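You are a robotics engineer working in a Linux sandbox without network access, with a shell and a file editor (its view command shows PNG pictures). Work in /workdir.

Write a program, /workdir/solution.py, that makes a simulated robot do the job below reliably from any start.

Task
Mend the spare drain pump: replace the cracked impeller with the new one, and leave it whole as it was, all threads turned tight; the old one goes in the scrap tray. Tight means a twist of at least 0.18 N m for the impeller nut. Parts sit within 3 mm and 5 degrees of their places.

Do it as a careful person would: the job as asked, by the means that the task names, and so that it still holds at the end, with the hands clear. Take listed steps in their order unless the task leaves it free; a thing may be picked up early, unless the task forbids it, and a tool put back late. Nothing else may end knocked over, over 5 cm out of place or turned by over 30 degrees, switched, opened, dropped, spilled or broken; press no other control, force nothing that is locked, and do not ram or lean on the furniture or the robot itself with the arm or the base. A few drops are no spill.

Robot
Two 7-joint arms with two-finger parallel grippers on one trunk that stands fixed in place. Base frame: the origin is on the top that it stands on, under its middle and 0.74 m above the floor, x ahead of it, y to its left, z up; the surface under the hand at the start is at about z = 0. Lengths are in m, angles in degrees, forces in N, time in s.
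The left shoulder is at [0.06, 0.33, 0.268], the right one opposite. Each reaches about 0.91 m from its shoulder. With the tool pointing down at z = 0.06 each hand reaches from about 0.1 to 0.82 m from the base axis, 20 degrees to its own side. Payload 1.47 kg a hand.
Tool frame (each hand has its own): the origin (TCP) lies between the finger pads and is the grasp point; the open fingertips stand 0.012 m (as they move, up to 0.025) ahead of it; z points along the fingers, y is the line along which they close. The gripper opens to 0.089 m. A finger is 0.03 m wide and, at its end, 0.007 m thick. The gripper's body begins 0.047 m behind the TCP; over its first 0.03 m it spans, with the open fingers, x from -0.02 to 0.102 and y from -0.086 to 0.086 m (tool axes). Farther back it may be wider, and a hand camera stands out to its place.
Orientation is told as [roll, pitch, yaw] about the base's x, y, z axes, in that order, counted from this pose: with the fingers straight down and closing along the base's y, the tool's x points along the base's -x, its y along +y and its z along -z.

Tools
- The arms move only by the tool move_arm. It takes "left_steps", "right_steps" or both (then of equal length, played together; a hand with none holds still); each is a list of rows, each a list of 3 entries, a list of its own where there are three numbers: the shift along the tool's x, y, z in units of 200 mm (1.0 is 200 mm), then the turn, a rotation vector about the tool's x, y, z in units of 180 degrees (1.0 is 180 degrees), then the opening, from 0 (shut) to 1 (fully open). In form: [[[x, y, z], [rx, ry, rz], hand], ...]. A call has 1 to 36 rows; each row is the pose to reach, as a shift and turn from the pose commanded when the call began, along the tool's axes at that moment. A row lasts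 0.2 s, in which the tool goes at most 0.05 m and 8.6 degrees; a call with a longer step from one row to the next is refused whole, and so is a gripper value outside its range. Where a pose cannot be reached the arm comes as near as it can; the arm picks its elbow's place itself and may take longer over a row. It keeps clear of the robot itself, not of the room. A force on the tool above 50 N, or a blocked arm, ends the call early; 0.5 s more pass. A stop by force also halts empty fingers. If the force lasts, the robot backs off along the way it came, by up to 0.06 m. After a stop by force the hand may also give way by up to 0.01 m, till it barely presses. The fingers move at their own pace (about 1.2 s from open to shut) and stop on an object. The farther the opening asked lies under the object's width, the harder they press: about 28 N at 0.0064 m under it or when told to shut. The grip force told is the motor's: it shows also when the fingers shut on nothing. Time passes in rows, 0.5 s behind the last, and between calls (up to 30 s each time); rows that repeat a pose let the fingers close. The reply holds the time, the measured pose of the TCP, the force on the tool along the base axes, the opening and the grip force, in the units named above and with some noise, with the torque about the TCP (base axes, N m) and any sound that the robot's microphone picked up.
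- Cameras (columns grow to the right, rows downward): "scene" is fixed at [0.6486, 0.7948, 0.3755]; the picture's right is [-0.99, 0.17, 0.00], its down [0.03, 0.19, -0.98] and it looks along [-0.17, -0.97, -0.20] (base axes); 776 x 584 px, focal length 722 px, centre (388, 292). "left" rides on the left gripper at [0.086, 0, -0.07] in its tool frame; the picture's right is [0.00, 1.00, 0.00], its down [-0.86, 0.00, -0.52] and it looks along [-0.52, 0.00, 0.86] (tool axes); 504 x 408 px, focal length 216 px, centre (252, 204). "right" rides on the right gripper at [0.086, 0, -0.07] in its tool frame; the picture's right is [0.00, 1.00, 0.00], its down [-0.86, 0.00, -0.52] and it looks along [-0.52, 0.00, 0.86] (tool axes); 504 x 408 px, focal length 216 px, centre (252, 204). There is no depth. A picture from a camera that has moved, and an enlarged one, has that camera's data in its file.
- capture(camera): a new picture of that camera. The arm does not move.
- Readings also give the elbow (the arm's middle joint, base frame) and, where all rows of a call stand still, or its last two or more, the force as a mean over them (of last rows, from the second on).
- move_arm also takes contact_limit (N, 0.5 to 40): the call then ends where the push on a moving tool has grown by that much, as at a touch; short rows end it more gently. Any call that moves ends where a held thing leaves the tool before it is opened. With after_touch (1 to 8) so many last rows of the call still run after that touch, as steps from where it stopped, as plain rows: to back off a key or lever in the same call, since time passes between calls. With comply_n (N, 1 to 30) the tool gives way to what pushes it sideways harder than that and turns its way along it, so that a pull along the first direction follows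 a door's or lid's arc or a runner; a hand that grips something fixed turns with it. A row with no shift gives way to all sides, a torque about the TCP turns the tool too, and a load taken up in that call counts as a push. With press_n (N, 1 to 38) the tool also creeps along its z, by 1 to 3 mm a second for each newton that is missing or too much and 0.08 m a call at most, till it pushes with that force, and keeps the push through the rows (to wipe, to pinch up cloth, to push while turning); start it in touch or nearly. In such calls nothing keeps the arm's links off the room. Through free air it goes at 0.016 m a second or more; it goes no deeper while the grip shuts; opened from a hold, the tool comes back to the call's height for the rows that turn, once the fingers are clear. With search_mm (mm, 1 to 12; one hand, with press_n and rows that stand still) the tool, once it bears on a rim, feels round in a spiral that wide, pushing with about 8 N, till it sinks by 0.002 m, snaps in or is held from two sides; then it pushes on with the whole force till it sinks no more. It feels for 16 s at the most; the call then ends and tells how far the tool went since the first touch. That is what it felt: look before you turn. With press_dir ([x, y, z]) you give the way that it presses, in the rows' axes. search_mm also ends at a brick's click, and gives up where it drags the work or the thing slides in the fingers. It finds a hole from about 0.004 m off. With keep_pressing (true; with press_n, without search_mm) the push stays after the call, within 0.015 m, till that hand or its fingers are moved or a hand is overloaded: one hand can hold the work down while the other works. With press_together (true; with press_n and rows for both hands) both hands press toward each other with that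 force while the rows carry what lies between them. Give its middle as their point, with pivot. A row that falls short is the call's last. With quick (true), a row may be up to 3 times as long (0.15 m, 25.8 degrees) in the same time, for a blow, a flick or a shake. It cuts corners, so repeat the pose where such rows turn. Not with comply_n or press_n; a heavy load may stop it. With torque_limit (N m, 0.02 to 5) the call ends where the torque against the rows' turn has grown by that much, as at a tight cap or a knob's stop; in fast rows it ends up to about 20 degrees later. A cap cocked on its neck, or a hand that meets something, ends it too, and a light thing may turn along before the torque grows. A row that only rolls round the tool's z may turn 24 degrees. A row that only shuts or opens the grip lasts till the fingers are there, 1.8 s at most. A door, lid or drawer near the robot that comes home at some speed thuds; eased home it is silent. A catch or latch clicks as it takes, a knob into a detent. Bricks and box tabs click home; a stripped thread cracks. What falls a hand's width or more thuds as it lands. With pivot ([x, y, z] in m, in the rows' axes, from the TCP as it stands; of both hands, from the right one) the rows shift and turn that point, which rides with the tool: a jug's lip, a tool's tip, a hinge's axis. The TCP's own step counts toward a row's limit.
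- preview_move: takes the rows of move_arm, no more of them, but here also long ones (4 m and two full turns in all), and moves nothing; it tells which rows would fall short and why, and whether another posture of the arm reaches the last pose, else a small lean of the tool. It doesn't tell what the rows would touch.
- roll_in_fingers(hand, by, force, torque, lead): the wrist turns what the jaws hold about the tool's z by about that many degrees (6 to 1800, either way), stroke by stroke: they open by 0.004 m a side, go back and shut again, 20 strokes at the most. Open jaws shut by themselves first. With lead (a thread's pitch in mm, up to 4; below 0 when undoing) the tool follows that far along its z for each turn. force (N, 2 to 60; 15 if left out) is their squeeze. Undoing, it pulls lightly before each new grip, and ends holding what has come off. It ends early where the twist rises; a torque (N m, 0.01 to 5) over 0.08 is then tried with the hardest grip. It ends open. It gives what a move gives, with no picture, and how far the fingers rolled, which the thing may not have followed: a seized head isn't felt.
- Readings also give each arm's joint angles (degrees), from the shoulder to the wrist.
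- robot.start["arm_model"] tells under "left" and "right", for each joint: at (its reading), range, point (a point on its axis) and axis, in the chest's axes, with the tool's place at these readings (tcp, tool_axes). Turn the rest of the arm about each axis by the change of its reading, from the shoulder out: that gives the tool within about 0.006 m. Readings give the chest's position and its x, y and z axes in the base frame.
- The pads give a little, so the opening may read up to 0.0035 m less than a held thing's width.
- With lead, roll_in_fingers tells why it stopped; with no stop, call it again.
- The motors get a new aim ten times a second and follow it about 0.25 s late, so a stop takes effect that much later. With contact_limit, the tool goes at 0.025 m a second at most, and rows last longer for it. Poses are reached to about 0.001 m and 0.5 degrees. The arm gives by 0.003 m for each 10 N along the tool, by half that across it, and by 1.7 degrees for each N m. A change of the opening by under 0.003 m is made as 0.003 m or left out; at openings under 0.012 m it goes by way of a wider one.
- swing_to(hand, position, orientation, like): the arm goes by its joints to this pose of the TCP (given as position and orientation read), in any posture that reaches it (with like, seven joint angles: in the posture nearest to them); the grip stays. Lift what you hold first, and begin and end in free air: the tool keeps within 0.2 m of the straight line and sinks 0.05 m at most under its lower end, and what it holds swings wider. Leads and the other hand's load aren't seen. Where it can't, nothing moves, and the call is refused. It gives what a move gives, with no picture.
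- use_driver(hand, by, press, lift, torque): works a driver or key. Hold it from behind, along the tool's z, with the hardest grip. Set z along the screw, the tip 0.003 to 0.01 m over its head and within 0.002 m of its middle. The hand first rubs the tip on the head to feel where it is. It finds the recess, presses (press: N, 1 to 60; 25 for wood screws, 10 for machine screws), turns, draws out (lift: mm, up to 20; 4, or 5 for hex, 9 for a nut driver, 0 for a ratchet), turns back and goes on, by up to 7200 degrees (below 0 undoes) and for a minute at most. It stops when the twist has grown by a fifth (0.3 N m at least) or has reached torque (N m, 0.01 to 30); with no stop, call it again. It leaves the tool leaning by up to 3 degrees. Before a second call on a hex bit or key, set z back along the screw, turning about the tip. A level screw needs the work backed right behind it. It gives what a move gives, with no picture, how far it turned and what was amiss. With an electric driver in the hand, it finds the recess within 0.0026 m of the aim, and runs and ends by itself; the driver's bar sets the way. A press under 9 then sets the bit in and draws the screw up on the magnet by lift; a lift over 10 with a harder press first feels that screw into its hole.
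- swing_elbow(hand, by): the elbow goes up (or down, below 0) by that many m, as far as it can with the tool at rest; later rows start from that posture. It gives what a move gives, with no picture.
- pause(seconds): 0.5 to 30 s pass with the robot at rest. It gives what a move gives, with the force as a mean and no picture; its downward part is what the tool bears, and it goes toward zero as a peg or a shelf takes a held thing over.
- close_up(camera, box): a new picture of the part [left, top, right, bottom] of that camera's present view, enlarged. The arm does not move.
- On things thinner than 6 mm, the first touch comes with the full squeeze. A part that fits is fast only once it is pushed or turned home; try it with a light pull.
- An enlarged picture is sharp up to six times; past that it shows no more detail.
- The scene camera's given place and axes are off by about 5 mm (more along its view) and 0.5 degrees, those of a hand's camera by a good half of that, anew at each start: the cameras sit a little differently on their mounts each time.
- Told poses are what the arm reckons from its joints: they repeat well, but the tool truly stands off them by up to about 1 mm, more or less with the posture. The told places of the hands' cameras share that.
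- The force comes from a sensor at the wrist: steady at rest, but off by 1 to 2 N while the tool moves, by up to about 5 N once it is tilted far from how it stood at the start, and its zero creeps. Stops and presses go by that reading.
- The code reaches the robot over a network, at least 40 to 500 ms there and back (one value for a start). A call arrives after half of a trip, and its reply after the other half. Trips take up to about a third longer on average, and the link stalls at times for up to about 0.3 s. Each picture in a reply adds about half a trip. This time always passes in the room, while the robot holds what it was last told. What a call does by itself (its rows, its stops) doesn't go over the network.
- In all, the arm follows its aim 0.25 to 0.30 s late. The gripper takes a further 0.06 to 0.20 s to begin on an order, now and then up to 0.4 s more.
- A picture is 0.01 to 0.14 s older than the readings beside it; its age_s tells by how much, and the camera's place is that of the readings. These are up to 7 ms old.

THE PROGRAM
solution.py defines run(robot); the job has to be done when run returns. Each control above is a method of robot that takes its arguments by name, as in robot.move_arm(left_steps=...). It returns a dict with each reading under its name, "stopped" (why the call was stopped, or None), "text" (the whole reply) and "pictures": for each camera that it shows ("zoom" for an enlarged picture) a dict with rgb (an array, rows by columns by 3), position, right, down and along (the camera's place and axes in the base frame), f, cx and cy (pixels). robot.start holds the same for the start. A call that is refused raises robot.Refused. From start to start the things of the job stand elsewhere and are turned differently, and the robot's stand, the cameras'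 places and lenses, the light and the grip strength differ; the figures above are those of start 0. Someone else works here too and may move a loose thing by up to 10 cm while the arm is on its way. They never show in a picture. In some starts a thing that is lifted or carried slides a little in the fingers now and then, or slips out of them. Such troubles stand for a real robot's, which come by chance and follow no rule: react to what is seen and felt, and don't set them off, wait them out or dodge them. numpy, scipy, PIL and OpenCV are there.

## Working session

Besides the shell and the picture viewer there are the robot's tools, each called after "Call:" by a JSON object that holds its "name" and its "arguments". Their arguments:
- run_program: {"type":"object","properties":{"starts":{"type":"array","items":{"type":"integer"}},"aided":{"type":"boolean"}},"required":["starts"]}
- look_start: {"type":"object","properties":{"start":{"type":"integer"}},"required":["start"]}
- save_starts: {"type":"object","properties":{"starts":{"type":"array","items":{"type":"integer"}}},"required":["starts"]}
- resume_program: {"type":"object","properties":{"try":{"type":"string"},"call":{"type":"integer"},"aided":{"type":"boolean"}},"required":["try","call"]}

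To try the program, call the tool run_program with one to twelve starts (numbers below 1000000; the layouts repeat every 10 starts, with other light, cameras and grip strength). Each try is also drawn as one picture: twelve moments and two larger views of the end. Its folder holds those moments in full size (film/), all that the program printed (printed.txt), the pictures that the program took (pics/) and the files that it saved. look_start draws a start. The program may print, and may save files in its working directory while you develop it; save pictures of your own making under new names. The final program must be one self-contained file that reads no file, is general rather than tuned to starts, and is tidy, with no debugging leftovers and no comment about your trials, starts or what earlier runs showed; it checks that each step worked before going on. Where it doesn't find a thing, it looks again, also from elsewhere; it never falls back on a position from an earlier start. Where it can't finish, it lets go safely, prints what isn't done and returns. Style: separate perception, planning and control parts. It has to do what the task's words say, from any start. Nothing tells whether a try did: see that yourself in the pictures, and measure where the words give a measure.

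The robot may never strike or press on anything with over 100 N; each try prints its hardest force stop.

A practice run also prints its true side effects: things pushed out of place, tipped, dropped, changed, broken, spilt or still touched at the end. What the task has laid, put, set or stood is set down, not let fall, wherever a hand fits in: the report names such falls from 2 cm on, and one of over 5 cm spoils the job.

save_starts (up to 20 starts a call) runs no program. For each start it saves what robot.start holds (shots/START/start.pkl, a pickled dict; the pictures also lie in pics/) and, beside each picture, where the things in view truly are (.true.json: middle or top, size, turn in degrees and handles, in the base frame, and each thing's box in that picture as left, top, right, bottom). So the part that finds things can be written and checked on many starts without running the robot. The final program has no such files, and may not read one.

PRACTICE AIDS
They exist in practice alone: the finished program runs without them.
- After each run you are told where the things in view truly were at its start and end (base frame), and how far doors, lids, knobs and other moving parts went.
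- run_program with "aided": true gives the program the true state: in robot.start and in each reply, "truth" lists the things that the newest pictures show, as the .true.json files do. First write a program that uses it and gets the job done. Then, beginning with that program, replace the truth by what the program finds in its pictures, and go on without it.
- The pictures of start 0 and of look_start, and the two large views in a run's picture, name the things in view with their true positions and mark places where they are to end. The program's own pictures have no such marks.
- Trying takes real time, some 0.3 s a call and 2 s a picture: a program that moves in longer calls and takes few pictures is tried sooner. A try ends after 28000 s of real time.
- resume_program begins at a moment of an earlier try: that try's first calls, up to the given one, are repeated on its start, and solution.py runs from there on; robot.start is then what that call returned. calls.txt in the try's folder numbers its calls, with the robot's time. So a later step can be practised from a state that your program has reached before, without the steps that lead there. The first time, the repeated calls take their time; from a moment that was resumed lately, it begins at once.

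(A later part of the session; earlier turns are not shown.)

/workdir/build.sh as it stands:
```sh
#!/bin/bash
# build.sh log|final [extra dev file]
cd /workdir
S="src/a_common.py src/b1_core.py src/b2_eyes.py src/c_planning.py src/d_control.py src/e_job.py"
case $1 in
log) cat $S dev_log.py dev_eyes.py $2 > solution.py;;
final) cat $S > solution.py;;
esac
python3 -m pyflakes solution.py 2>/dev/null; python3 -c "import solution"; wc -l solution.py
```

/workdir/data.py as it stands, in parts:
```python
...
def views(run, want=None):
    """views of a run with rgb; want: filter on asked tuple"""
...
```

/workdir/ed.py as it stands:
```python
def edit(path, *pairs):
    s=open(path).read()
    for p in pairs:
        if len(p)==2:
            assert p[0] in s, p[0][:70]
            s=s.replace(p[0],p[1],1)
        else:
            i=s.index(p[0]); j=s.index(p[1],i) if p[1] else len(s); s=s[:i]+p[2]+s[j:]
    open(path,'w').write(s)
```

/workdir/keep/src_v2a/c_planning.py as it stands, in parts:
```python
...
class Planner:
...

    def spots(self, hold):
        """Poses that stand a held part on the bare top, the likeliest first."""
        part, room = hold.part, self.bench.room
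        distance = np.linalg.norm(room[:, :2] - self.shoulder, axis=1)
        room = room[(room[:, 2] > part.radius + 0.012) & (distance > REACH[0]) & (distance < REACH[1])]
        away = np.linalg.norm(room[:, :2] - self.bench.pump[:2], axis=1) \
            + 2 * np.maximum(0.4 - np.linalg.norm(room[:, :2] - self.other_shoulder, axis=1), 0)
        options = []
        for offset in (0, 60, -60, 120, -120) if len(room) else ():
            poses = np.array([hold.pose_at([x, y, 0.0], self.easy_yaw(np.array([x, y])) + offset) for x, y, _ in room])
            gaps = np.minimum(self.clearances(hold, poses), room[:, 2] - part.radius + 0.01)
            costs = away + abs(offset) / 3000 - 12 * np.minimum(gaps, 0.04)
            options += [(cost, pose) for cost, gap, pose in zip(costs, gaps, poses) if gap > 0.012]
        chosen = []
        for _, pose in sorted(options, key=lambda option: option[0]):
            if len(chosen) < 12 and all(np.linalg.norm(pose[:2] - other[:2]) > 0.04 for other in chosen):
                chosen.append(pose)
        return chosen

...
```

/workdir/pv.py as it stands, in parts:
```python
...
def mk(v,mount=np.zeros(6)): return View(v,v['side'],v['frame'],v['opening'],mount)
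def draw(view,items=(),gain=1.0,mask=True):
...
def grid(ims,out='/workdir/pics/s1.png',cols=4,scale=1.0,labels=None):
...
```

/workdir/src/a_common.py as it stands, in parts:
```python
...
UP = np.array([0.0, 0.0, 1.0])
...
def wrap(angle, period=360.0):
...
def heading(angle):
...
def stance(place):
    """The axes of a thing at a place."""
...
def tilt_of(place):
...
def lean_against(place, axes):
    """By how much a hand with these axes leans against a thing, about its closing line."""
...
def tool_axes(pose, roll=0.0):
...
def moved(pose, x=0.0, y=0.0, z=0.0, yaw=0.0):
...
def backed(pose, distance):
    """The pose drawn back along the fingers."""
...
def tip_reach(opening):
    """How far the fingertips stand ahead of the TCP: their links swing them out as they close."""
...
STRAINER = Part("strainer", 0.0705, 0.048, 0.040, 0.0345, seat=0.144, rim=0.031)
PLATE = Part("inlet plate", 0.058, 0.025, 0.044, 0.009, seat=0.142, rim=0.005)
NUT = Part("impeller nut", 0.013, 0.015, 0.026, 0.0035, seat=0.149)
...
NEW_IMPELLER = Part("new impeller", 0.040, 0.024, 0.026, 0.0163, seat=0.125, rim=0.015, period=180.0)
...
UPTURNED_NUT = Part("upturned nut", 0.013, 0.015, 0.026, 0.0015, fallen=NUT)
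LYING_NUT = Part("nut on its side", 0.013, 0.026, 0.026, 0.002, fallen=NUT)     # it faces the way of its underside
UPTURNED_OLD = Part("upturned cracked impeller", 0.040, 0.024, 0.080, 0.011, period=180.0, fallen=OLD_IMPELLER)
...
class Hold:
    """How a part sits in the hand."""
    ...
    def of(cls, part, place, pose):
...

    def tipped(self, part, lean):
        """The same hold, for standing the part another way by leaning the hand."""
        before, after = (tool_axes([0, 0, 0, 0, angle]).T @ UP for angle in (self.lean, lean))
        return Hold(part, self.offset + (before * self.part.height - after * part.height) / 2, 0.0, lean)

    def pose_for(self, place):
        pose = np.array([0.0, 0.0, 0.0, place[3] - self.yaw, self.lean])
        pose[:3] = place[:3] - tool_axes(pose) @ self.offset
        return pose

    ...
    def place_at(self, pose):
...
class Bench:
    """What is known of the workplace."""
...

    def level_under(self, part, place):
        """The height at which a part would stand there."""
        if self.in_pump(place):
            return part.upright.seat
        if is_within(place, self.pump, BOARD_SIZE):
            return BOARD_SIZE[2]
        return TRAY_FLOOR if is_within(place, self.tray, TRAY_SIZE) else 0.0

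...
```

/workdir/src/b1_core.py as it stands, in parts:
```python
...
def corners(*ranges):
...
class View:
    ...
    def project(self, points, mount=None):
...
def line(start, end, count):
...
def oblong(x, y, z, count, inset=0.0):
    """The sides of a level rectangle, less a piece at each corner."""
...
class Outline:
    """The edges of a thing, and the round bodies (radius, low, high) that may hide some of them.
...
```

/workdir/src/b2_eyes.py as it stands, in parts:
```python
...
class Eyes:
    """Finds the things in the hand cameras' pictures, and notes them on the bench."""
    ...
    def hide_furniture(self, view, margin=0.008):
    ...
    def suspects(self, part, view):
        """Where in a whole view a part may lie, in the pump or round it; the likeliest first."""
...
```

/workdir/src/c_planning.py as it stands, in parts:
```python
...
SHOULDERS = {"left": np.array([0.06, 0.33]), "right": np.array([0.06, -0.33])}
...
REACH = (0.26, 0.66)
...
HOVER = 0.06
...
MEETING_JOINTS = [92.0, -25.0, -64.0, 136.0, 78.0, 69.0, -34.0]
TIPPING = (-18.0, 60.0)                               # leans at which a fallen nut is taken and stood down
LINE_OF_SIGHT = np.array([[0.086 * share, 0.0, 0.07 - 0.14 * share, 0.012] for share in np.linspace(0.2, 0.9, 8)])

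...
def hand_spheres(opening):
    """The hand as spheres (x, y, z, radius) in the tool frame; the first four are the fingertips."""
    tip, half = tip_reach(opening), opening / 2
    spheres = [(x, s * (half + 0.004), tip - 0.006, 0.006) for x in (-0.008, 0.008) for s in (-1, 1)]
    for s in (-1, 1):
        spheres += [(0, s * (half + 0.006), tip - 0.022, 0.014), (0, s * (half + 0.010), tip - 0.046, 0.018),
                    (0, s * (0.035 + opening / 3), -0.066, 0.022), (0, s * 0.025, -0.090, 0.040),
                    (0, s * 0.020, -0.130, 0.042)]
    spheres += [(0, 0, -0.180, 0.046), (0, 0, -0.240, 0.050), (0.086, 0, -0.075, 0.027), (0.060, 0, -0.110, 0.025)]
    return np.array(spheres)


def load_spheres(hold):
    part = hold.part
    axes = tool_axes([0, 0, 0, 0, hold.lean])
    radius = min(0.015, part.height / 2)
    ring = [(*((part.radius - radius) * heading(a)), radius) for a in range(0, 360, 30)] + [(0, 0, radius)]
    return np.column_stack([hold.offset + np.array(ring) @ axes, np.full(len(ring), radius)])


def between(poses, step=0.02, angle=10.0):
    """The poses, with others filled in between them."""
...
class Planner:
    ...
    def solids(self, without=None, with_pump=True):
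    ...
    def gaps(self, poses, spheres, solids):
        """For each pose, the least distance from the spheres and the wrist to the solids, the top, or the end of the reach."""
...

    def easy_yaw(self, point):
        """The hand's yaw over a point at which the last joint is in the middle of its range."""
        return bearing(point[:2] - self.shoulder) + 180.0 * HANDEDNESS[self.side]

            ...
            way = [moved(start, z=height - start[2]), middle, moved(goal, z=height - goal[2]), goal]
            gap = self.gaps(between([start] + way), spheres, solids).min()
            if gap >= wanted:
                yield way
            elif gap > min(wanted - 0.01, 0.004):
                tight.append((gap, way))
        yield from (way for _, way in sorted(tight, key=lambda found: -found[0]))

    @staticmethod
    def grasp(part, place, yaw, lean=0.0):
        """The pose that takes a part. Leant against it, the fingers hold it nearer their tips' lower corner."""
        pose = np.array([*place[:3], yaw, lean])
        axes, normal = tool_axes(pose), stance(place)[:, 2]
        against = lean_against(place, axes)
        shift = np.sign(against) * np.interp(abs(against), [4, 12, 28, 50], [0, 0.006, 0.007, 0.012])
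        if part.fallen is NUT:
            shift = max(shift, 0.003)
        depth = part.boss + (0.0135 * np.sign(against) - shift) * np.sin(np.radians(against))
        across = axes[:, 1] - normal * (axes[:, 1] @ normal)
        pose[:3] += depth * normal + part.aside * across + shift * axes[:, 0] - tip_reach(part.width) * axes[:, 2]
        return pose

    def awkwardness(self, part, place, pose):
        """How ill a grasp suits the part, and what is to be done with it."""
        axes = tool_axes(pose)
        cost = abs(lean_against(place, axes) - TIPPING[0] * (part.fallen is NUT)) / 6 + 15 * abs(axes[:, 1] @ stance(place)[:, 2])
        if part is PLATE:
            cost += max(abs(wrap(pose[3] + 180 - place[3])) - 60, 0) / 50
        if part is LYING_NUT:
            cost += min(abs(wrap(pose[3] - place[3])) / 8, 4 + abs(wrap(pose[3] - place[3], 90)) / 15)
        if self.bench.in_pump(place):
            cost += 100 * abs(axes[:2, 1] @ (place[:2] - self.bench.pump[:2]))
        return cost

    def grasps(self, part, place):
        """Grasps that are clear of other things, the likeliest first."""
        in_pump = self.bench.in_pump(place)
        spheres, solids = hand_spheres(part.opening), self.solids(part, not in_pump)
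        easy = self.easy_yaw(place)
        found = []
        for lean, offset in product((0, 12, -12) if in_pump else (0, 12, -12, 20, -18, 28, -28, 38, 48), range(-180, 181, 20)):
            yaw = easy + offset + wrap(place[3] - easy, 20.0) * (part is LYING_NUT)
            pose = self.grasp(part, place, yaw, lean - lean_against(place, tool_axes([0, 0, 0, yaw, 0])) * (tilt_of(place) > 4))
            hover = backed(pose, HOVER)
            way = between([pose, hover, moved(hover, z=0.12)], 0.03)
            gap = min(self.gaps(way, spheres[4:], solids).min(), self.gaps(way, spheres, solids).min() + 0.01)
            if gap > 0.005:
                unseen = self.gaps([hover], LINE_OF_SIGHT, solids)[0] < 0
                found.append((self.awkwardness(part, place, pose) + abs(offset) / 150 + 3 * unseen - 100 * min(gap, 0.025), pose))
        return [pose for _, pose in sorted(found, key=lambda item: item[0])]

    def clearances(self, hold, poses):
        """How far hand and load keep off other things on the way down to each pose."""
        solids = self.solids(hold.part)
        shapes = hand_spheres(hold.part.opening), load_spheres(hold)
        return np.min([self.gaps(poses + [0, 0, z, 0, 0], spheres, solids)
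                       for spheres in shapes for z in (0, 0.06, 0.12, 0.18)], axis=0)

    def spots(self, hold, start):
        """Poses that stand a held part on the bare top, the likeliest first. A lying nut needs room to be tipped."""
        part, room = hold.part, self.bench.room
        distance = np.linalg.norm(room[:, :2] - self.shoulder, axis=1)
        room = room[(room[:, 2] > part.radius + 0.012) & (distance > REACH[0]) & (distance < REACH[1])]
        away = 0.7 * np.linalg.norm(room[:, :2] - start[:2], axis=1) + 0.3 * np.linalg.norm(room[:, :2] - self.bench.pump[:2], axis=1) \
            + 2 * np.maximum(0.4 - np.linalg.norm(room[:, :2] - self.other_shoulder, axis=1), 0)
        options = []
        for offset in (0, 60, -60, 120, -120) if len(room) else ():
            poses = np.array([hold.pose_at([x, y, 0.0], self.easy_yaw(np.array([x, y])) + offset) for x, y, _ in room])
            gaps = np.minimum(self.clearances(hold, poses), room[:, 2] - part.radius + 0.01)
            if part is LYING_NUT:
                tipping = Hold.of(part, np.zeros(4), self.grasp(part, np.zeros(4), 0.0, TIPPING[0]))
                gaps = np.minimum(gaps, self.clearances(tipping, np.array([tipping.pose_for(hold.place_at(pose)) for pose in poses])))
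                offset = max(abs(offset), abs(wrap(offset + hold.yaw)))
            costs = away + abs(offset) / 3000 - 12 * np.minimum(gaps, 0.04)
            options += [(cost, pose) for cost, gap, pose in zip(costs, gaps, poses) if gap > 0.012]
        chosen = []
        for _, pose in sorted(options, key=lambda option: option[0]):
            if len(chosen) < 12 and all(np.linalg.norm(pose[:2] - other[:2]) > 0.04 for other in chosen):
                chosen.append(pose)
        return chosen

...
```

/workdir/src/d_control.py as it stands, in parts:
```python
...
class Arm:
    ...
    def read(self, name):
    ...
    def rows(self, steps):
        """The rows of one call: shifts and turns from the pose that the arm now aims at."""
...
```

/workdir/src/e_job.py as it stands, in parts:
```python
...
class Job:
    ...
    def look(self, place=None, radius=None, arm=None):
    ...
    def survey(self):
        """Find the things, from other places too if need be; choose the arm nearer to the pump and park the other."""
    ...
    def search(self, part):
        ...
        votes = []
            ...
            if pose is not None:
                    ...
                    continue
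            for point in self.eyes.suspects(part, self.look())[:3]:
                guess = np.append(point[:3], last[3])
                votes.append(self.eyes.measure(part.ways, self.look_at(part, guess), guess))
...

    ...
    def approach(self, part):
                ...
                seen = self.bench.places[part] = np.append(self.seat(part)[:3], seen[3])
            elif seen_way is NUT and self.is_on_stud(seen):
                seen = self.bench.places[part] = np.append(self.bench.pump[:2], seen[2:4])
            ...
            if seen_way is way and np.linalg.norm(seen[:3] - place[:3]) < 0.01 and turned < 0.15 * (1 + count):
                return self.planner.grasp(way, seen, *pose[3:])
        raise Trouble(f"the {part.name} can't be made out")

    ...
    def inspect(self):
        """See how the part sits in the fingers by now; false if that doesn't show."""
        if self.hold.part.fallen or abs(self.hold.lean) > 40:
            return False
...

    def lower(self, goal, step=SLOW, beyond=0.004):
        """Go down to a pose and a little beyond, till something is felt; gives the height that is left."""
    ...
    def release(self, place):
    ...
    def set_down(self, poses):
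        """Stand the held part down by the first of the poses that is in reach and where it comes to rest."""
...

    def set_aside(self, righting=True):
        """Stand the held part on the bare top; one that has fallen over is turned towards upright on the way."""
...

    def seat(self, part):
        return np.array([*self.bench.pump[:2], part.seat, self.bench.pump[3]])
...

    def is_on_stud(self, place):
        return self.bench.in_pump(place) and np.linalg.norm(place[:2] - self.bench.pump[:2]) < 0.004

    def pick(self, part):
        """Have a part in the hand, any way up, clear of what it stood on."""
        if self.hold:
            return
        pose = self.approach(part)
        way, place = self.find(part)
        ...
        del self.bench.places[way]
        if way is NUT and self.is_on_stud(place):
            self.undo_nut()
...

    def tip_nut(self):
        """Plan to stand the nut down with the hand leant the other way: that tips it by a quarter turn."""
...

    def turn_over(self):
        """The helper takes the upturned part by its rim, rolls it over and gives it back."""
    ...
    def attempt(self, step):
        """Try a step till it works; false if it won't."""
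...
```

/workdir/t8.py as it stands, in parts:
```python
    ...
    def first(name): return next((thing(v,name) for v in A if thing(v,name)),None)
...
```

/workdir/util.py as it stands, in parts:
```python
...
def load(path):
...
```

View /workdir/runs/030_start55/film.png

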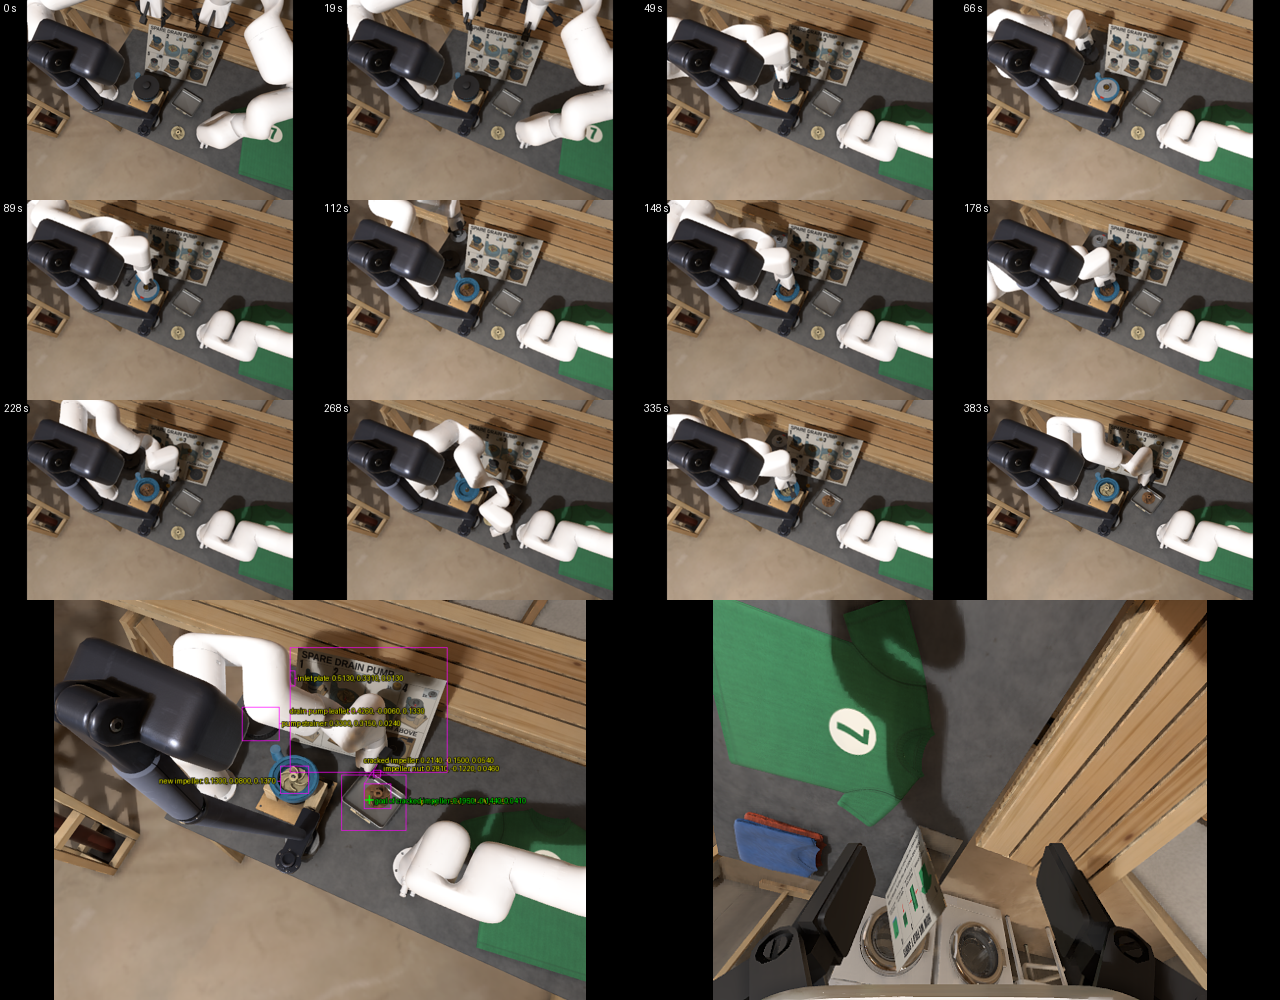

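```bash
cd /workdir && cat > t27.py <<'E'
from pv import *
import pickle,collections
exec(open('/workdir/src/c_planning.py').read())
for run,places,way in (('030_start56',{PLATE:[.376,.326,0,0],STRAINER:[.33,.164,0,0],NUT:[.2336,.0337,0,0]},NUT),('030_start57',{PLATE:[.408,.325,0,0],STRAINER:[.33,.179,0,0],LYING_NUT:[.226,.1178,0,-2]},LYING_NUT)):
    V=data.views(run,lambda a:a[0]=='measure'); b=Bench(**pickle.loads(V[-1]['bench']))
    b.places={k:np.array(v,float) for k,v in places.items()}
    P=Planner(b,'left'); place=b.places[way]; print(b.pump,b.tray,b.leaflet,P.easy_yaw(place),len(P.grasps(way,place)))
    S=P.solids(way); sp=hand_spheres(way.opening); rows=[]
    for lean in (0,12,-12,20,-18,28,-28,38,48):
        for yaw in range(0,360,20):
            g=P.grasp(way,place,yaw,lean); h=backed(g,.06); w=between([g,h,moved(h,z=.12)],.03)
            G=np.array([[P.gaps(w,sp[k:k+1],[s]).min() for s in S] for k in range(len(sp))]) if yaw%40==0 or abs(lean)>15 else None
            if G is not None: k,s=np.unravel_index(G.argmin(),G.shape); rows.append((round(G.min(),4),lean,yaw,k,s))
    print(*sorted(rows,reverse=True)[:8],sep='\n')
E
python3 t27.py 2>&1 | sed 's/np.float64//g; s/np.int64//g'
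```

```text
[  0.1297   0.0801   0.     179.9799] [  0.1775  -0.15     0.     147.5   ] [  0.431  -0.175   0.    171.   ] 120.36572511549568 0
((0.002), 38, 20, (1), (7))
((0.0017), 48, 20, (1), (7))
((-0.0003), -18, 200, (0), (7))
((-0.0008), 38, 0, (2), (9))
((-0.0016), -28, 180, (1), (9))
((-0.0023), -12, 200, (0), (7))
((-0.0033), -18, 180, (1), (9))
((-0.0041), -28, 200, (16), (20))
[  0.1295   0.0803   0.     180.4899] [ 0.205  -0.1825  0.      2.5   ] [  0.438  -0.147   0.    189.   ] 128.03539201636494 0
((-0.0017), -18, 180, (1), (7))
((-0.0018), -18, 200, (0), (7))
((-0.0027), -18, 160, (16), (17))
((-0.0038), -12, 160, (1), (7))
((-0.0052), 48, 20, (1), (7))
((-0.0055), 38, 340, (16), (10))
((-0.0055), -12, 200, (7), (12))
((-0.0056), -28, 180, (16), (20))
```

View /workdir/start0/pics/000_scene.png

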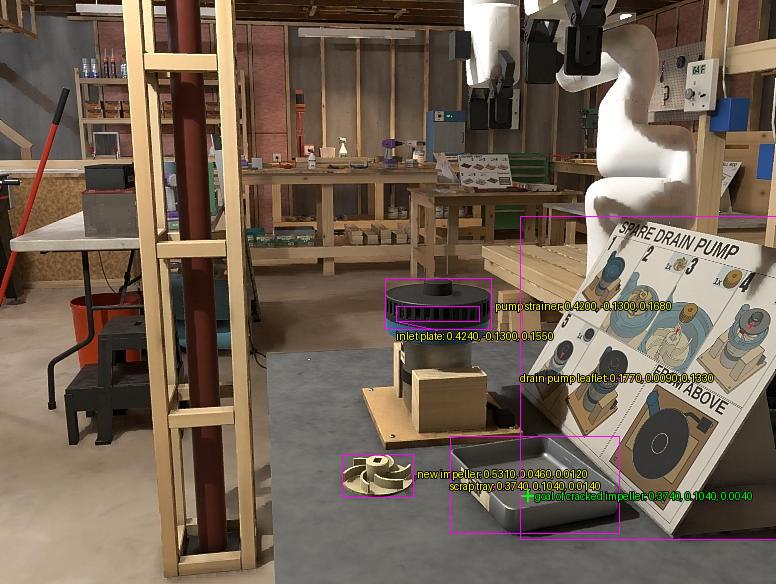

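```bash
cd /workdir && cat > t28.py <<'E'
# benches with room for each layout, cached
from pv import *
import pickle,glob,re
exec(open('/workdir/src/c_planning.py').read())
B={}
for r in sorted(glob.glob('runs/025*')):
    r=os.path.basename(r); V=data.views(r,lambda a:a[0]=='survey'); b=Bench(); e=Eyes(b)
    ok=e.survey([mk(v) for v in V]); print(r,ok,b.pump,b.leaflet,flush=True)
    B[int(r[-1])]=dict(pump=b.pump,tray=b.tray,leaflet=b.leaflet,room=b.room,imp=b.places[NEW_IMPELLER])
pickle.dump(B,open('benches.pkl','wb'))
E
python3 t28.py; cat > t29.py <<'E'
from pv import *
import pickle,time
exec(open('/workdir/src/c_planning.py').read())
B=pickle.load(open('benches.pkl','rb'))
def bench(k):
    d=dict(B[k]); imp=d.pop('imp'); b=Bench(**d); b.places[NEW_IMPELLER]=imp
    side=min(SHOULDERS,key=lambda s:np.linalg.norm(SHOULDERS[s]-b.pump[:2])); P=Planner(b,side)
    for part in (STRAINER,PLATE):
        seat=np.array([*b.pump[:2],part.seat,b.pump[3]]); h=Hold.of(part,seat,P.grasp(part,seat,P.easy_yaw(seat)))
        b.places[part]=h.place_at(P.spots(h,seat)[0])
    return b,P
if __name__=='__main__':
  ims=[]
  for k in sorted(B):
    b,P=bench(k); out=[]
    im=np.zeros((460,600,3),np.uint8); px=lambda p:(int(300-p[1]*500),int(400-p[0]*500))
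    for x,y,r in b.room: cv2.circle(im,px((x,y)),3,(0,int(min(r,.1)*1500)+60*(r>0),0) if r>0 else (60,0,0),-1)
    for p,q in b.places.items(): cv2.circle(im,px(q),int(p.radius*500),(255,255,255),1)
    cv2.circle(im,px(b.pump),35,(0,150,255),2)
    for way,to,col in ((UPTURNED_NUT,LYING_NUT,(255,255,0)),(LYING_NUT,NUT,(255,0,255))):
      for lean in (60,45):
        h=Hold.of(way,np.zeros(4),P.grasp(way,np.zeros(4),0,-18)).tipped(to,lean); S=P.spots(h,b.pump); out.append(len(S))
        for s in S[:3] if lean==60 else (): cv2.line(im,px(s),px(backed(s,.25)),col,1); cv2.circle(im,px(s),4,col,-1)
    print(k,out); ims.append(im)
  grid(ims,cols=4,scale=0.66,labels=[str(k) for k in sorted(B)])
E
python3 t29.py
```

```text
025_start41 True [  0.1299   0.0799   0.     180.4801] [  0.452  -0.126   0.    174.   ]
025_start42 True [  0.1304   0.08     0.     179.6104] [  0.452  -0.014   0.    183.   ]
025_start43 True [  0.1296   0.0804   0.     179.7006] [  0.431  -0.049   0.    168.   ]
025_start44 True [  0.1293   0.0296   0.     180.2086] [  0.431  -0.21    0.    186.   ]
025_start45 True [  0.1302   0.0778   0.     180.054 ] [  0.424  -0.007   0.    186.   ]
025_start46 True [  0.1264   0.081    0.     180.9784] [  0.431  -0.175   0.    171.   ]
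025_start47 True [  0.1296   0.0788   0.     180.029 ] [  0.438  -0.147   0.    189.   ]
025_start48 True [  0.1306   0.0287   0.     180.0406] [  0.473  -0.175   0.    177.   ]
025_start49 True [  0.1333   0.0785   0.     180.2432] [  0.41   -0.077   0.    171.   ]
025_start50 True [  0.4208  -0.1293   0.     359.9981] [0.179 0.007 0.    0.   ]Traceback (most recent call last):
  File "/workdir/t29.py", line 17, in <module>
    for x,y,r in b.room: cv2.circle(im,px((x,y)),3,(0,int(min(r,.1)*1500)+60*(r>0),0) if r>0 else (60,0,0),-1)
                         ~~~~~~~~~~^^^^^^^^^^^^^^^^^^^^^^^^^^^^^^^^^^^^^^^^^^^^^^^^^^^^^^^^^^^^^^^^^^^^^^^^^^^
cv2.error: OpenCV(4.12.0) :-1: error: (-5:Bad argument) in function 'circle'
> Overload resolution failed:
>  - Scalar value for argument 'color' is not numeric
>  - Scalar value for argument 'color' is not numeric
```

View /workdir/pics/s1.png

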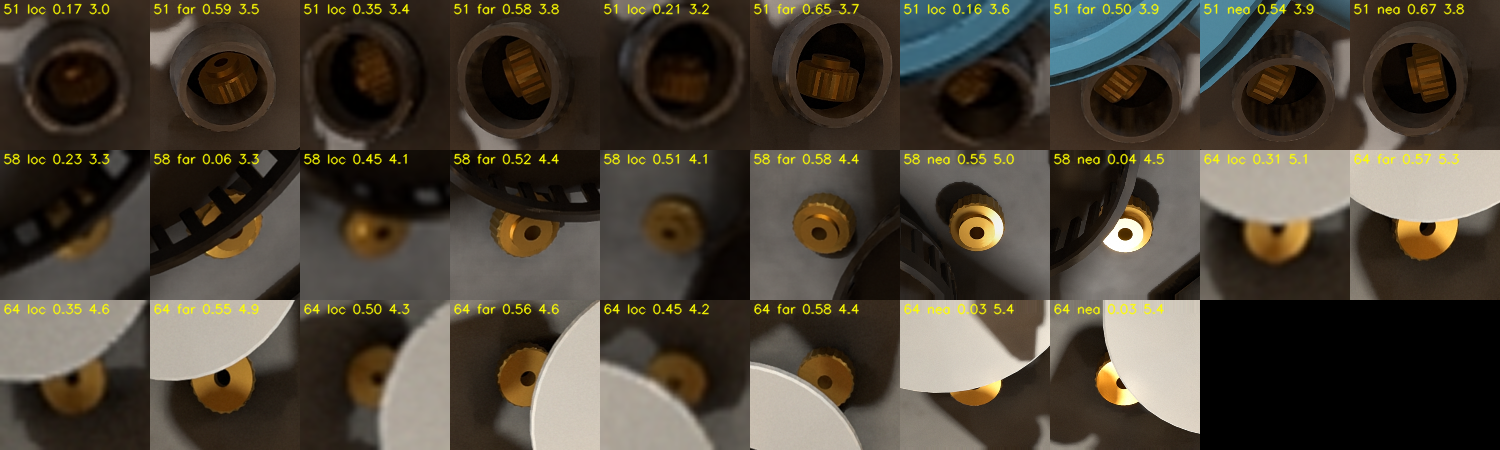

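```bash
cd /workdir && sed -i 's/(0,int(min(r,.1)\*1500)+60\*(r>0),0)/(0,int(min(r,.1)*1500)+60,0)/' t29.py && python3 t29.py
```

```text
0 [8, 12, 12, 12]
1 [12, 12, 12, 12]
2 [2, 5, 4, 12]
3 [5, 9, 12, 12]
4 [12, 12, 12, 12]
5 [1, 1, 5, 7]
6 [12, 12, 12, 12]
7 [9, 12, 12, 12]
8 [12, 12, 12, 12]
9 [6, 6, 12, 12]
```

View /workdir/pics/s1.png

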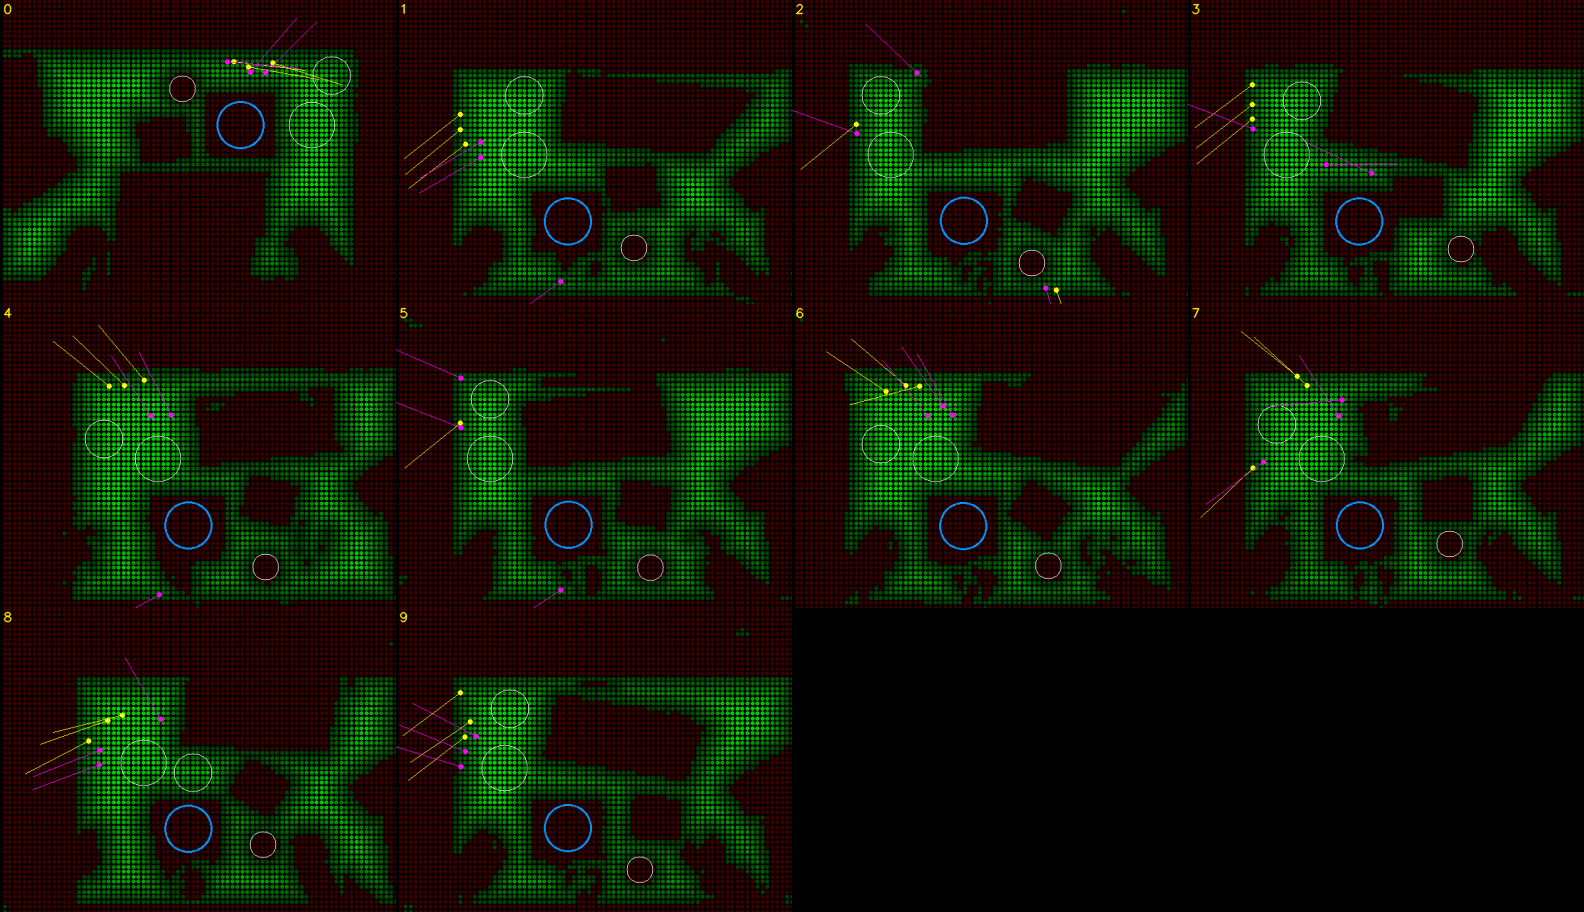

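```bash
cd /workdir && cat > t30.py <<'E'
from pv import *
ims=[]
for r in ('025_start44','025_start50'):
  for v in data.views(r,lambda a:a[0]=='survey')[:8]:
    view=mk(v); im=draw(view,mask=False)
    if view.axes[2][0]<0.2 and view.axes[2][1]<0.45: continue
    for x in (0.6,0.7,0.8):
        P=np.array([[x,y,0] for y in np.arange(-.6,.7,.02)]); ok=(P-view.position)@view.axes[2]>0.05
        for u in view.project(P[ok]): cv2.circle(im,tuple(u.astype(int)),1,(0,255,0),-1)
    ims.append(im)
grid(ims[:6],cols=3)
E
python3 t30.py
```

```text
(no output)
```

View /workdir/pics/s1.png

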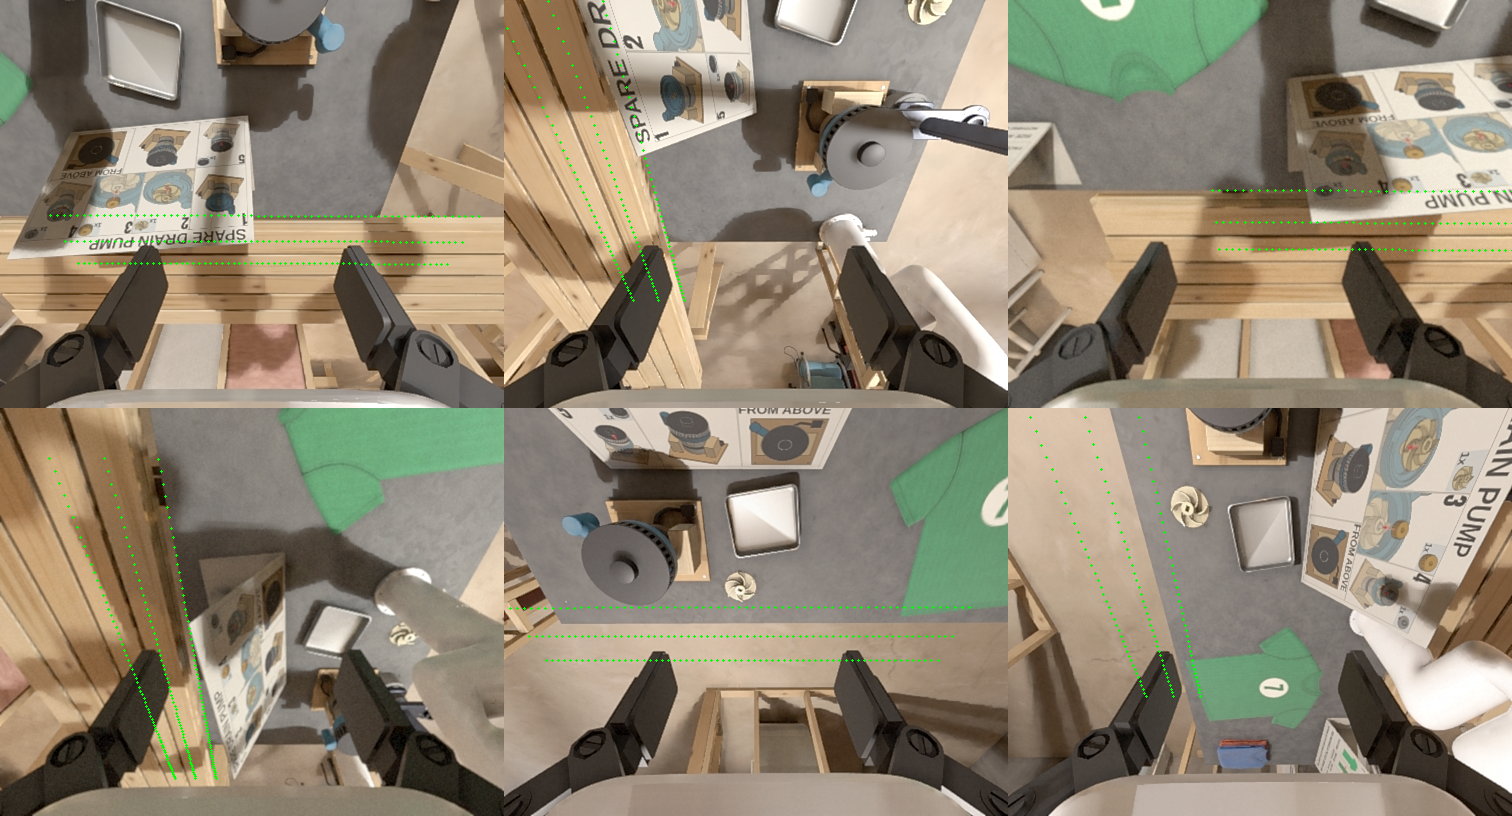

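```bash
cd /workdir && cat > e3.py <<'E'
from ed import edit
edit('src/a_common.py',
('0.013, 0.026, 0.026, 0.002, fallen=NUT)','0.013, 0.026, 0.026, 0.007, fallen=NUT)'),
('    def tipped(self, part, lean):','    def pose_for(self','''    def tipped(self):
        """For a fallen nut, the hold that stands it down so far leant that it topples towards upright; None if there is none."""
        if self.part is UPTURNED_NUT:
            lean = self.lean + np.copysign(72.0, 20.0 - self.lean)
        elif self.part is LYING_NUT and abs(wrap(self.yaw, 180.0)) < 25:
            lean = self.lean + np.copysign(42.0, heading(self.yaw)[0])
        else:
            return None
        before, after = (tool_axes([0, 0, 0, 0, angle]).T @ UP for angle in (self.lean, lean))
        offset = self.offset + (before * self.part.height - after * LYING_NUT.height) / 2
        return Hold(LYING_NUT, offset, 180.0 * (lean < self.lean), lean) if -25 < lean < 61 else None

'''))
edit('src/c_planning.py',
("TIPPING = (-18.0, 60.0)                               # leans at which a fallen nut is taken and stood down\n",""),
("def load_spheres(hold):",'''def jaw_spheres(opening):
    """The room that the fingertips sweep as they close."""
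    return corners((-0.008, 0.008), np.linspace(-0.5, 0.5, 9) * (opening + 0.008), (tip_reach(opening) - 0.006,), (0.006,))


def load_spheres(hold):'''),
('"""The hand as spheres (x, y, z, radius) in the tool frame; the first four are the fingertips."""','"""The hand as spheres (x, y, z, radius) in the tool frame; the first four are the fingertips."""'),
("    @staticmethod\n    def grasp(","    def clearances(",'''    @staticmethod
    def grasp(part, place, yaw, lean=0.0, shift=0.0):
        """The pose that takes a part, shifted across the fingers. Leant against it, they hold it nearer their tips' lower corner."""
        pose = np.array([*place[:3], yaw, lean])
        axes, normal = tool_axes(pose), stance(place)[:, 2]
        against = lean_against(place, axes)
        shift += np.sign(against) * np.interp(abs(against), [4, 12, 28, 50], [0, 0.006, 0.007, 0.012]) * (0.4 if part.fallen is NUT else 1)
        depth = part.boss + (0.0135 * np.sign(against) - shift) * np.sin(np.radians(against))
        across = axes[:, 1] - normal * (axes[:, 1] @ normal)
        pose[:3] += depth * normal + part.aside * across + shift * axes[:, 0] - tip_reach(part.width) * axes[:, 2]
        return pose

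    def awkwardness(self, part, place, pose):
        """How ill a grasp suits the part, and what is to be done with it."""
        axes, hold = tool_axes(pose), Hold.of(part, place, pose)
        tipped = hold.tipped()
        cost = (2 * hold.lean ** 2 + tipped.lean ** 2) / 1500 - 5 if tipped else abs(hold.lean) / 6
        cost += 15 * abs(axes[:, 1] @ stance(place)[:, 2])
        if part is PLATE:
            cost += max(abs(wrap(hold.yaw + 180)) - 60, 0) / 50
        if part is LYING_NUT:
            cost += abs(wrap(hold.yaw, 90)) / 10
        if self.bench.in_pump(place):
            cost += 100 * abs(axes[:2, 1] @ (place[:2] - self.bench.pump[:2]))
            if part.upright is NUT and not self.bench.on_stud(place):
                tips = pose[:3] + tip_reach(part.width) * axes[:, 2]
                cost += 800 * max(NEW_IMPELLER.width / 2 + 0.016 - np.linalg.norm(tips[:2] - self.bench.pump[:2]), 0)
        return cost

    def grasps(self, part, place):
        """Grasps that are clear of other things, the likeliest first."""
        in_pump = self.bench.in_pump(place)
        hand, jaws, solids = hand_spheres(part.opening)[4:], jaw_spheres(part.opening), self.solids(part, not in_pump)
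        easy = self.easy_yaw(place)
        leans = (0, 12, -12) if in_pump else (0, 12, -12, 20, -18, 28, -28, 38, 48)
        shifts = (0, 0.007, -0.007) if part.upright is NUT and not self.bench.on_stud(place) else (0,)
        found = []
        for lean, offset, shift in product(leans, range(-180, 181, 20), shifts):
            yaw = easy + offset + wrap(place[3] - easy, 20.0) * (part is LYING_NUT)
            pose = self.grasp(part, place, yaw, lean - lean_against(place, tool_axes([0, 0, 0, yaw, 0])) * (tilt_of(place) > 4), shift)
            hover = backed(pose, HOVER)
            way = between([pose, hover, moved(hover, z=0.12)], 0.03)
            gap = min(self.gaps(way, hand, solids).min(), self.gaps(way[:3], jaws, solids).min() + 0.006)
            if gap > 0.003:
                unseen = self.gaps([hover], LINE_OF_SIGHT, solids)[0] < 0
                cost = self.awkwardness(part, place, pose) + abs(offset) / 150 + 200 * abs(shift) + 3 * unseen
                found.append((cost - 100 * min(gap, 0.025) + 600 * max(0.008 - gap, 0), pose))
        return [pose for _, pose in sorted(found, key=lambda item: item[0])]

'''),
("            if part is LYING_NUT:\n                tipping","            costs = away",""),
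(" A lying nut needs room to be tipped.",""))
edit('src/a_common.py',
("    def level_under(",'''    def on_stud(self, place):
        return self.in_pump(place) and np.linalg.norm(place[:2] - self.pump[:2]) < 0.004

    def level_under('''))
edit('src/e_job.py',
("    def is_on_stud(","    def pick(",""),
("seen_way is NUT and self.is_on_stud(seen)","seen_way is NUT and self.bench.on_stud(seen)"),
("way is NUT and self.is_on_stud(place)","way is NUT and self.bench.on_stud(place)"),
("return self.planner.grasp(way, seen, *pose[3:])","return pose + self.planner.grasp(way, seen, *pose[3:]) - self.planner.grasp(way, place, *pose[3:])"),
("if self.hold.part.fallen or abs(self.hold.lean) > 40:","if self.hold.part.fallen or abs(self.hold.lean) > 40:"),
("    def set_aside(","    def seat(",'''    def spots(self, hold):
        return self.planner.spots(hold, hold.place_at(self.arm.pose)) if hold else []

    def set_aside(self):
        """Stand the held part on the bare top; one that has fallen over is turned towards upright on the way."""
        if self.spots(self.hold.tipped()):
            self.hold = self.hold.tipped()
        elif self.hold.part.fallen not in (None, NUT) and abs(self.hold.lean) < 15:
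            self.turn_over()
        self.set_down(self.spots(self.hold))

'''),
("    def tip_nut(","    def turn_over(",""),
("""            for point in self.eyes.suspects(part, self.look())[:3]:
""","""            for point in list(filter(self.planner.is_in_range, self.eyes.suspects(part, self.look())))[:3]:
"""),
("""        if self.hold:
            self.set_aside(righting=False)
""","""        if self.hold and not self.attempt(lambda: self.hold and self.set_down(self.spots(self.hold))):
            place = self.hold.place_at(self.arm.pose) * [1, 1, 0, 1]
            self.lower(self.hold.pose_for(place))
            self.release(place)
"""))
edit('src/c_planning.py',
("    def easy_yaw(",'''    def is_in_range(self, point):
        return np.linalg.norm(point[:2] - self.shoulder) < REACH[1] + 0.08

    def easy_yaw('''))
E
python3 e3.py; ./build.sh final
cat > t27.py <<'E'
from pv import *
import pickle,collections,time
exec(open('/workdir/src/c_planning.py').read())
for run,places,way in (('030_start56',{PLATE:[.376,.326,0,0],STRAINER:[.33,.164,0,0],NUT:[.2336,.0337,0,0]},NUT),('030_start57',{PLATE:[.408,.325,0,0],STRAINER:[.33,.179,0,0],LYING_NUT:[.226,.1178,0,-2]},LYING_NUT),
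 ('030_start55',{PLATE:[.513,.331,0,0],STRAINER:[.33,.315,0,0],UPTURNED_NUT:[.2783,-.1233,0,0]},UPTURNED_NUT),('030_start58',{LYING_NUT:[.1484,.0296,.14,350]},LYING_NUT)):
    V=data.views(run,lambda a:a[0]=='measure'); b=Bench(**pickle.loads(V[-1]['bench']))
    b.places={k:np.array(v,float) for k,v in places.items()}
    P=Planner(b,'left'); place=b.places[way]; t=time.time(); G=P.grasps(way,place); print(run,len(G),round(time.time()-t,1),'s',b.tray)
    for g in G[:3]: h=Hold.of(way,place,g); print('  ',g,h.offset,h.tipped() and h.tipped().lean)
E
python3 t27.py
```

```text
1801 solution.py
030_start56 12 0.3 s [  0.1775  -0.15     0.     147.5   ]
   [  0.2418   0.0338   0.031  180.3657 -18.    ] [ 0.0018 -0.      0.032 ] None
   [  0.2397   0.0337   0.0303 180.3657 -12.    ] [0.0004 0.     0.0309] None
   [  0.2451   0.0338   0.0315 180.3657 -28.    ] [0.0046 0.     0.0332] None
030_start57 7 0.3 s [ 0.205  -0.1825  0.      2.5   ]
   [  0.2288   0.1177   0.0338 178.     -12.    ] [ 0.0043 -0.      0.0337] None
   [  0.2245   0.1179   0.0345 178.     -18.    ] [0.0121 0.     0.0324] None
   [  0.2312   0.1176   0.0345 178.     -18.    ] [0.0058 0.     0.0344] None
030_start55 0 0.3 s [  0.21    -0.1575   0.     175.    ]
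030_start58 168 0.1 s [  0.255   -0.1875   0.     150.    ]
   [  0.1524   0.0289   0.1738 -10.     -12.    ] [0.011  0.     0.0322] 30.0
   [  0.1553   0.0284   0.1716 -10.       0.    ] [ 0.007  -0.      0.0316] 42.0
   [  0.1519   0.0276   0.1738 -30.     -12.    ] [ 0.011  -0.      0.0322] 30.0
```

```bash
cd /workdir && for d in runs/02[3-9]* runs/030*; do echo "$(basename $d | sed 's/_start/ /') $(grep -h -m1 'bench True' $d/log.txt | sed 's/.*\] \[\(.*\)\] \[.*\] \[.*/\1/' | awk '{printf "%.3f %.3f %d", $1,$2,$4}') | $(grep -h '      tray' $d/log.txt | tr -d '[]' | sed 's/np.float..//' | awk '{printf "%.3f %.3f %d %s; ", $2,$3,$5,$6}')"; done | awk '{print substr($2,length($2)), $0}' | sort | cut -c3- | grep -v '| $' | head -60
```

```text
023 30  | 0.000 0.000 0 'top':; 0.000 0.000 0 'top':; 
024 40 0.375 0.102 7 | 0.375 0.105 7 (0.64); 
025 50 0.375 0.102 7 | 0.372 0.105 7 (0.53); 
029 60 0.372 0.105 7 | 0.375 0.102 10 (0.63); 
029 70 0.375 0.105 7 | 0.372 0.105 7 (0.66); 
023 31  | 0.000 0.000 0 'top':; 0.000 0.000 0 'top':; 
025 41 0.230 -0.117 7 | 0.230 -0.117 7 (0.48); 
028 61 0.228 -0.120 7 | 0.228 -0.120 7 (0.44); 
023 22  | 0.000 0.000 0 'top':; 0.000 0.000 0 'top':; 
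023 32  | 0.000 0.000 0 'top':; 0.000 0.000 0 'top':; 
025 42 0.175 -0.158 157 | 0.175 -0.158 155 (0.43); 
023 33  | 0.000 0.000 0 'top':; 0.000 0.000 0 'top':; 
025 43 0.203 -0.098 0 | 0.200 -0.100 2 (0.53); 
028 53 0.203 -0.098 0 | 0.203 -0.105 0 (0.48); 
029 53 0.203 -0.098 0 | 0.203 -0.100 2 (0.53); 
023 24  | 0.000 0.000 0 'top':; 0.000 0.000 0 'top':; 
023 34  | 0.000 0.000 0 'top':; 0.000 0.000 0 'top':; 
025 44 0.203 -0.217 165 | 0.205 -0.215 165 (0.57); 
023 25  | 0.000 0.000 0 'top':; 0.000 0.000 0 'top':; 
024 35 0.193 -0.150 167 | 0.193 -0.152 167 (0.45); 
025 45 0.193 -0.152 170 | 0.188 -0.150 170 (0.45); 
030 55 0.193 -0.152 167 | 0.210 -0.158 175 (0.42); 
023 26  | 0.000 0.000 0 'top':; 0.000 0.000 0 'top':; 
025 46 0.175 -0.150 147 | 0.177 -0.150 147 (0.49); 
030 56 0.175 -0.147 147 | 0.177 -0.150 147 (0.55); 
023 27  | 0.000 0.000 0 'top':; 0.000 0.000 0 'top':; 
025 47 0.205 -0.182 2 | 0.203 -0.185 2 (0.48); 
023 28  | 0.000 0.000 0 'top':; 0.000 0.000 0 'top':; 
025 48 0.255 -0.188 150 | 0.255 -0.188 150 (0.52); 
029 58 0.255 -0.185 150 | 0.255 -0.188 150 (0.54); 
030 58 0.255 -0.185 150 | 0.255 -0.188 150 (0.51); 
023 29  | 0.000 0.000 0 'top':; 0.000 0.000 0 'top':; 
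025 49 0.163 -0.188 172 | 0.160 -0.188 172 (0.47); 
```

```bash
cd /workdir && cat > t30.py <<'E'
from pv import *
import pickle
v=data.views('030_start55',lambda a:a[0]=='tray')[0]; view=mk(v,v['mount'])
b=Bench(**pickle.loads(data.views('030_start55',lambda a:a[0]=='measure')[0]['bench'])); e=Eyes(b); e.hide_furniture(view)
O=Outline([oblong(.128,.148,.028,14,.004)])
im=draw(view,[(O,b.tray,(0,255,0)),(O,np.array([.21,-.1575,0,175]),(255,0,0))]); grid([im],cols=1,scale=2)
E
python3 t30.py
```

```text
(no output)
```

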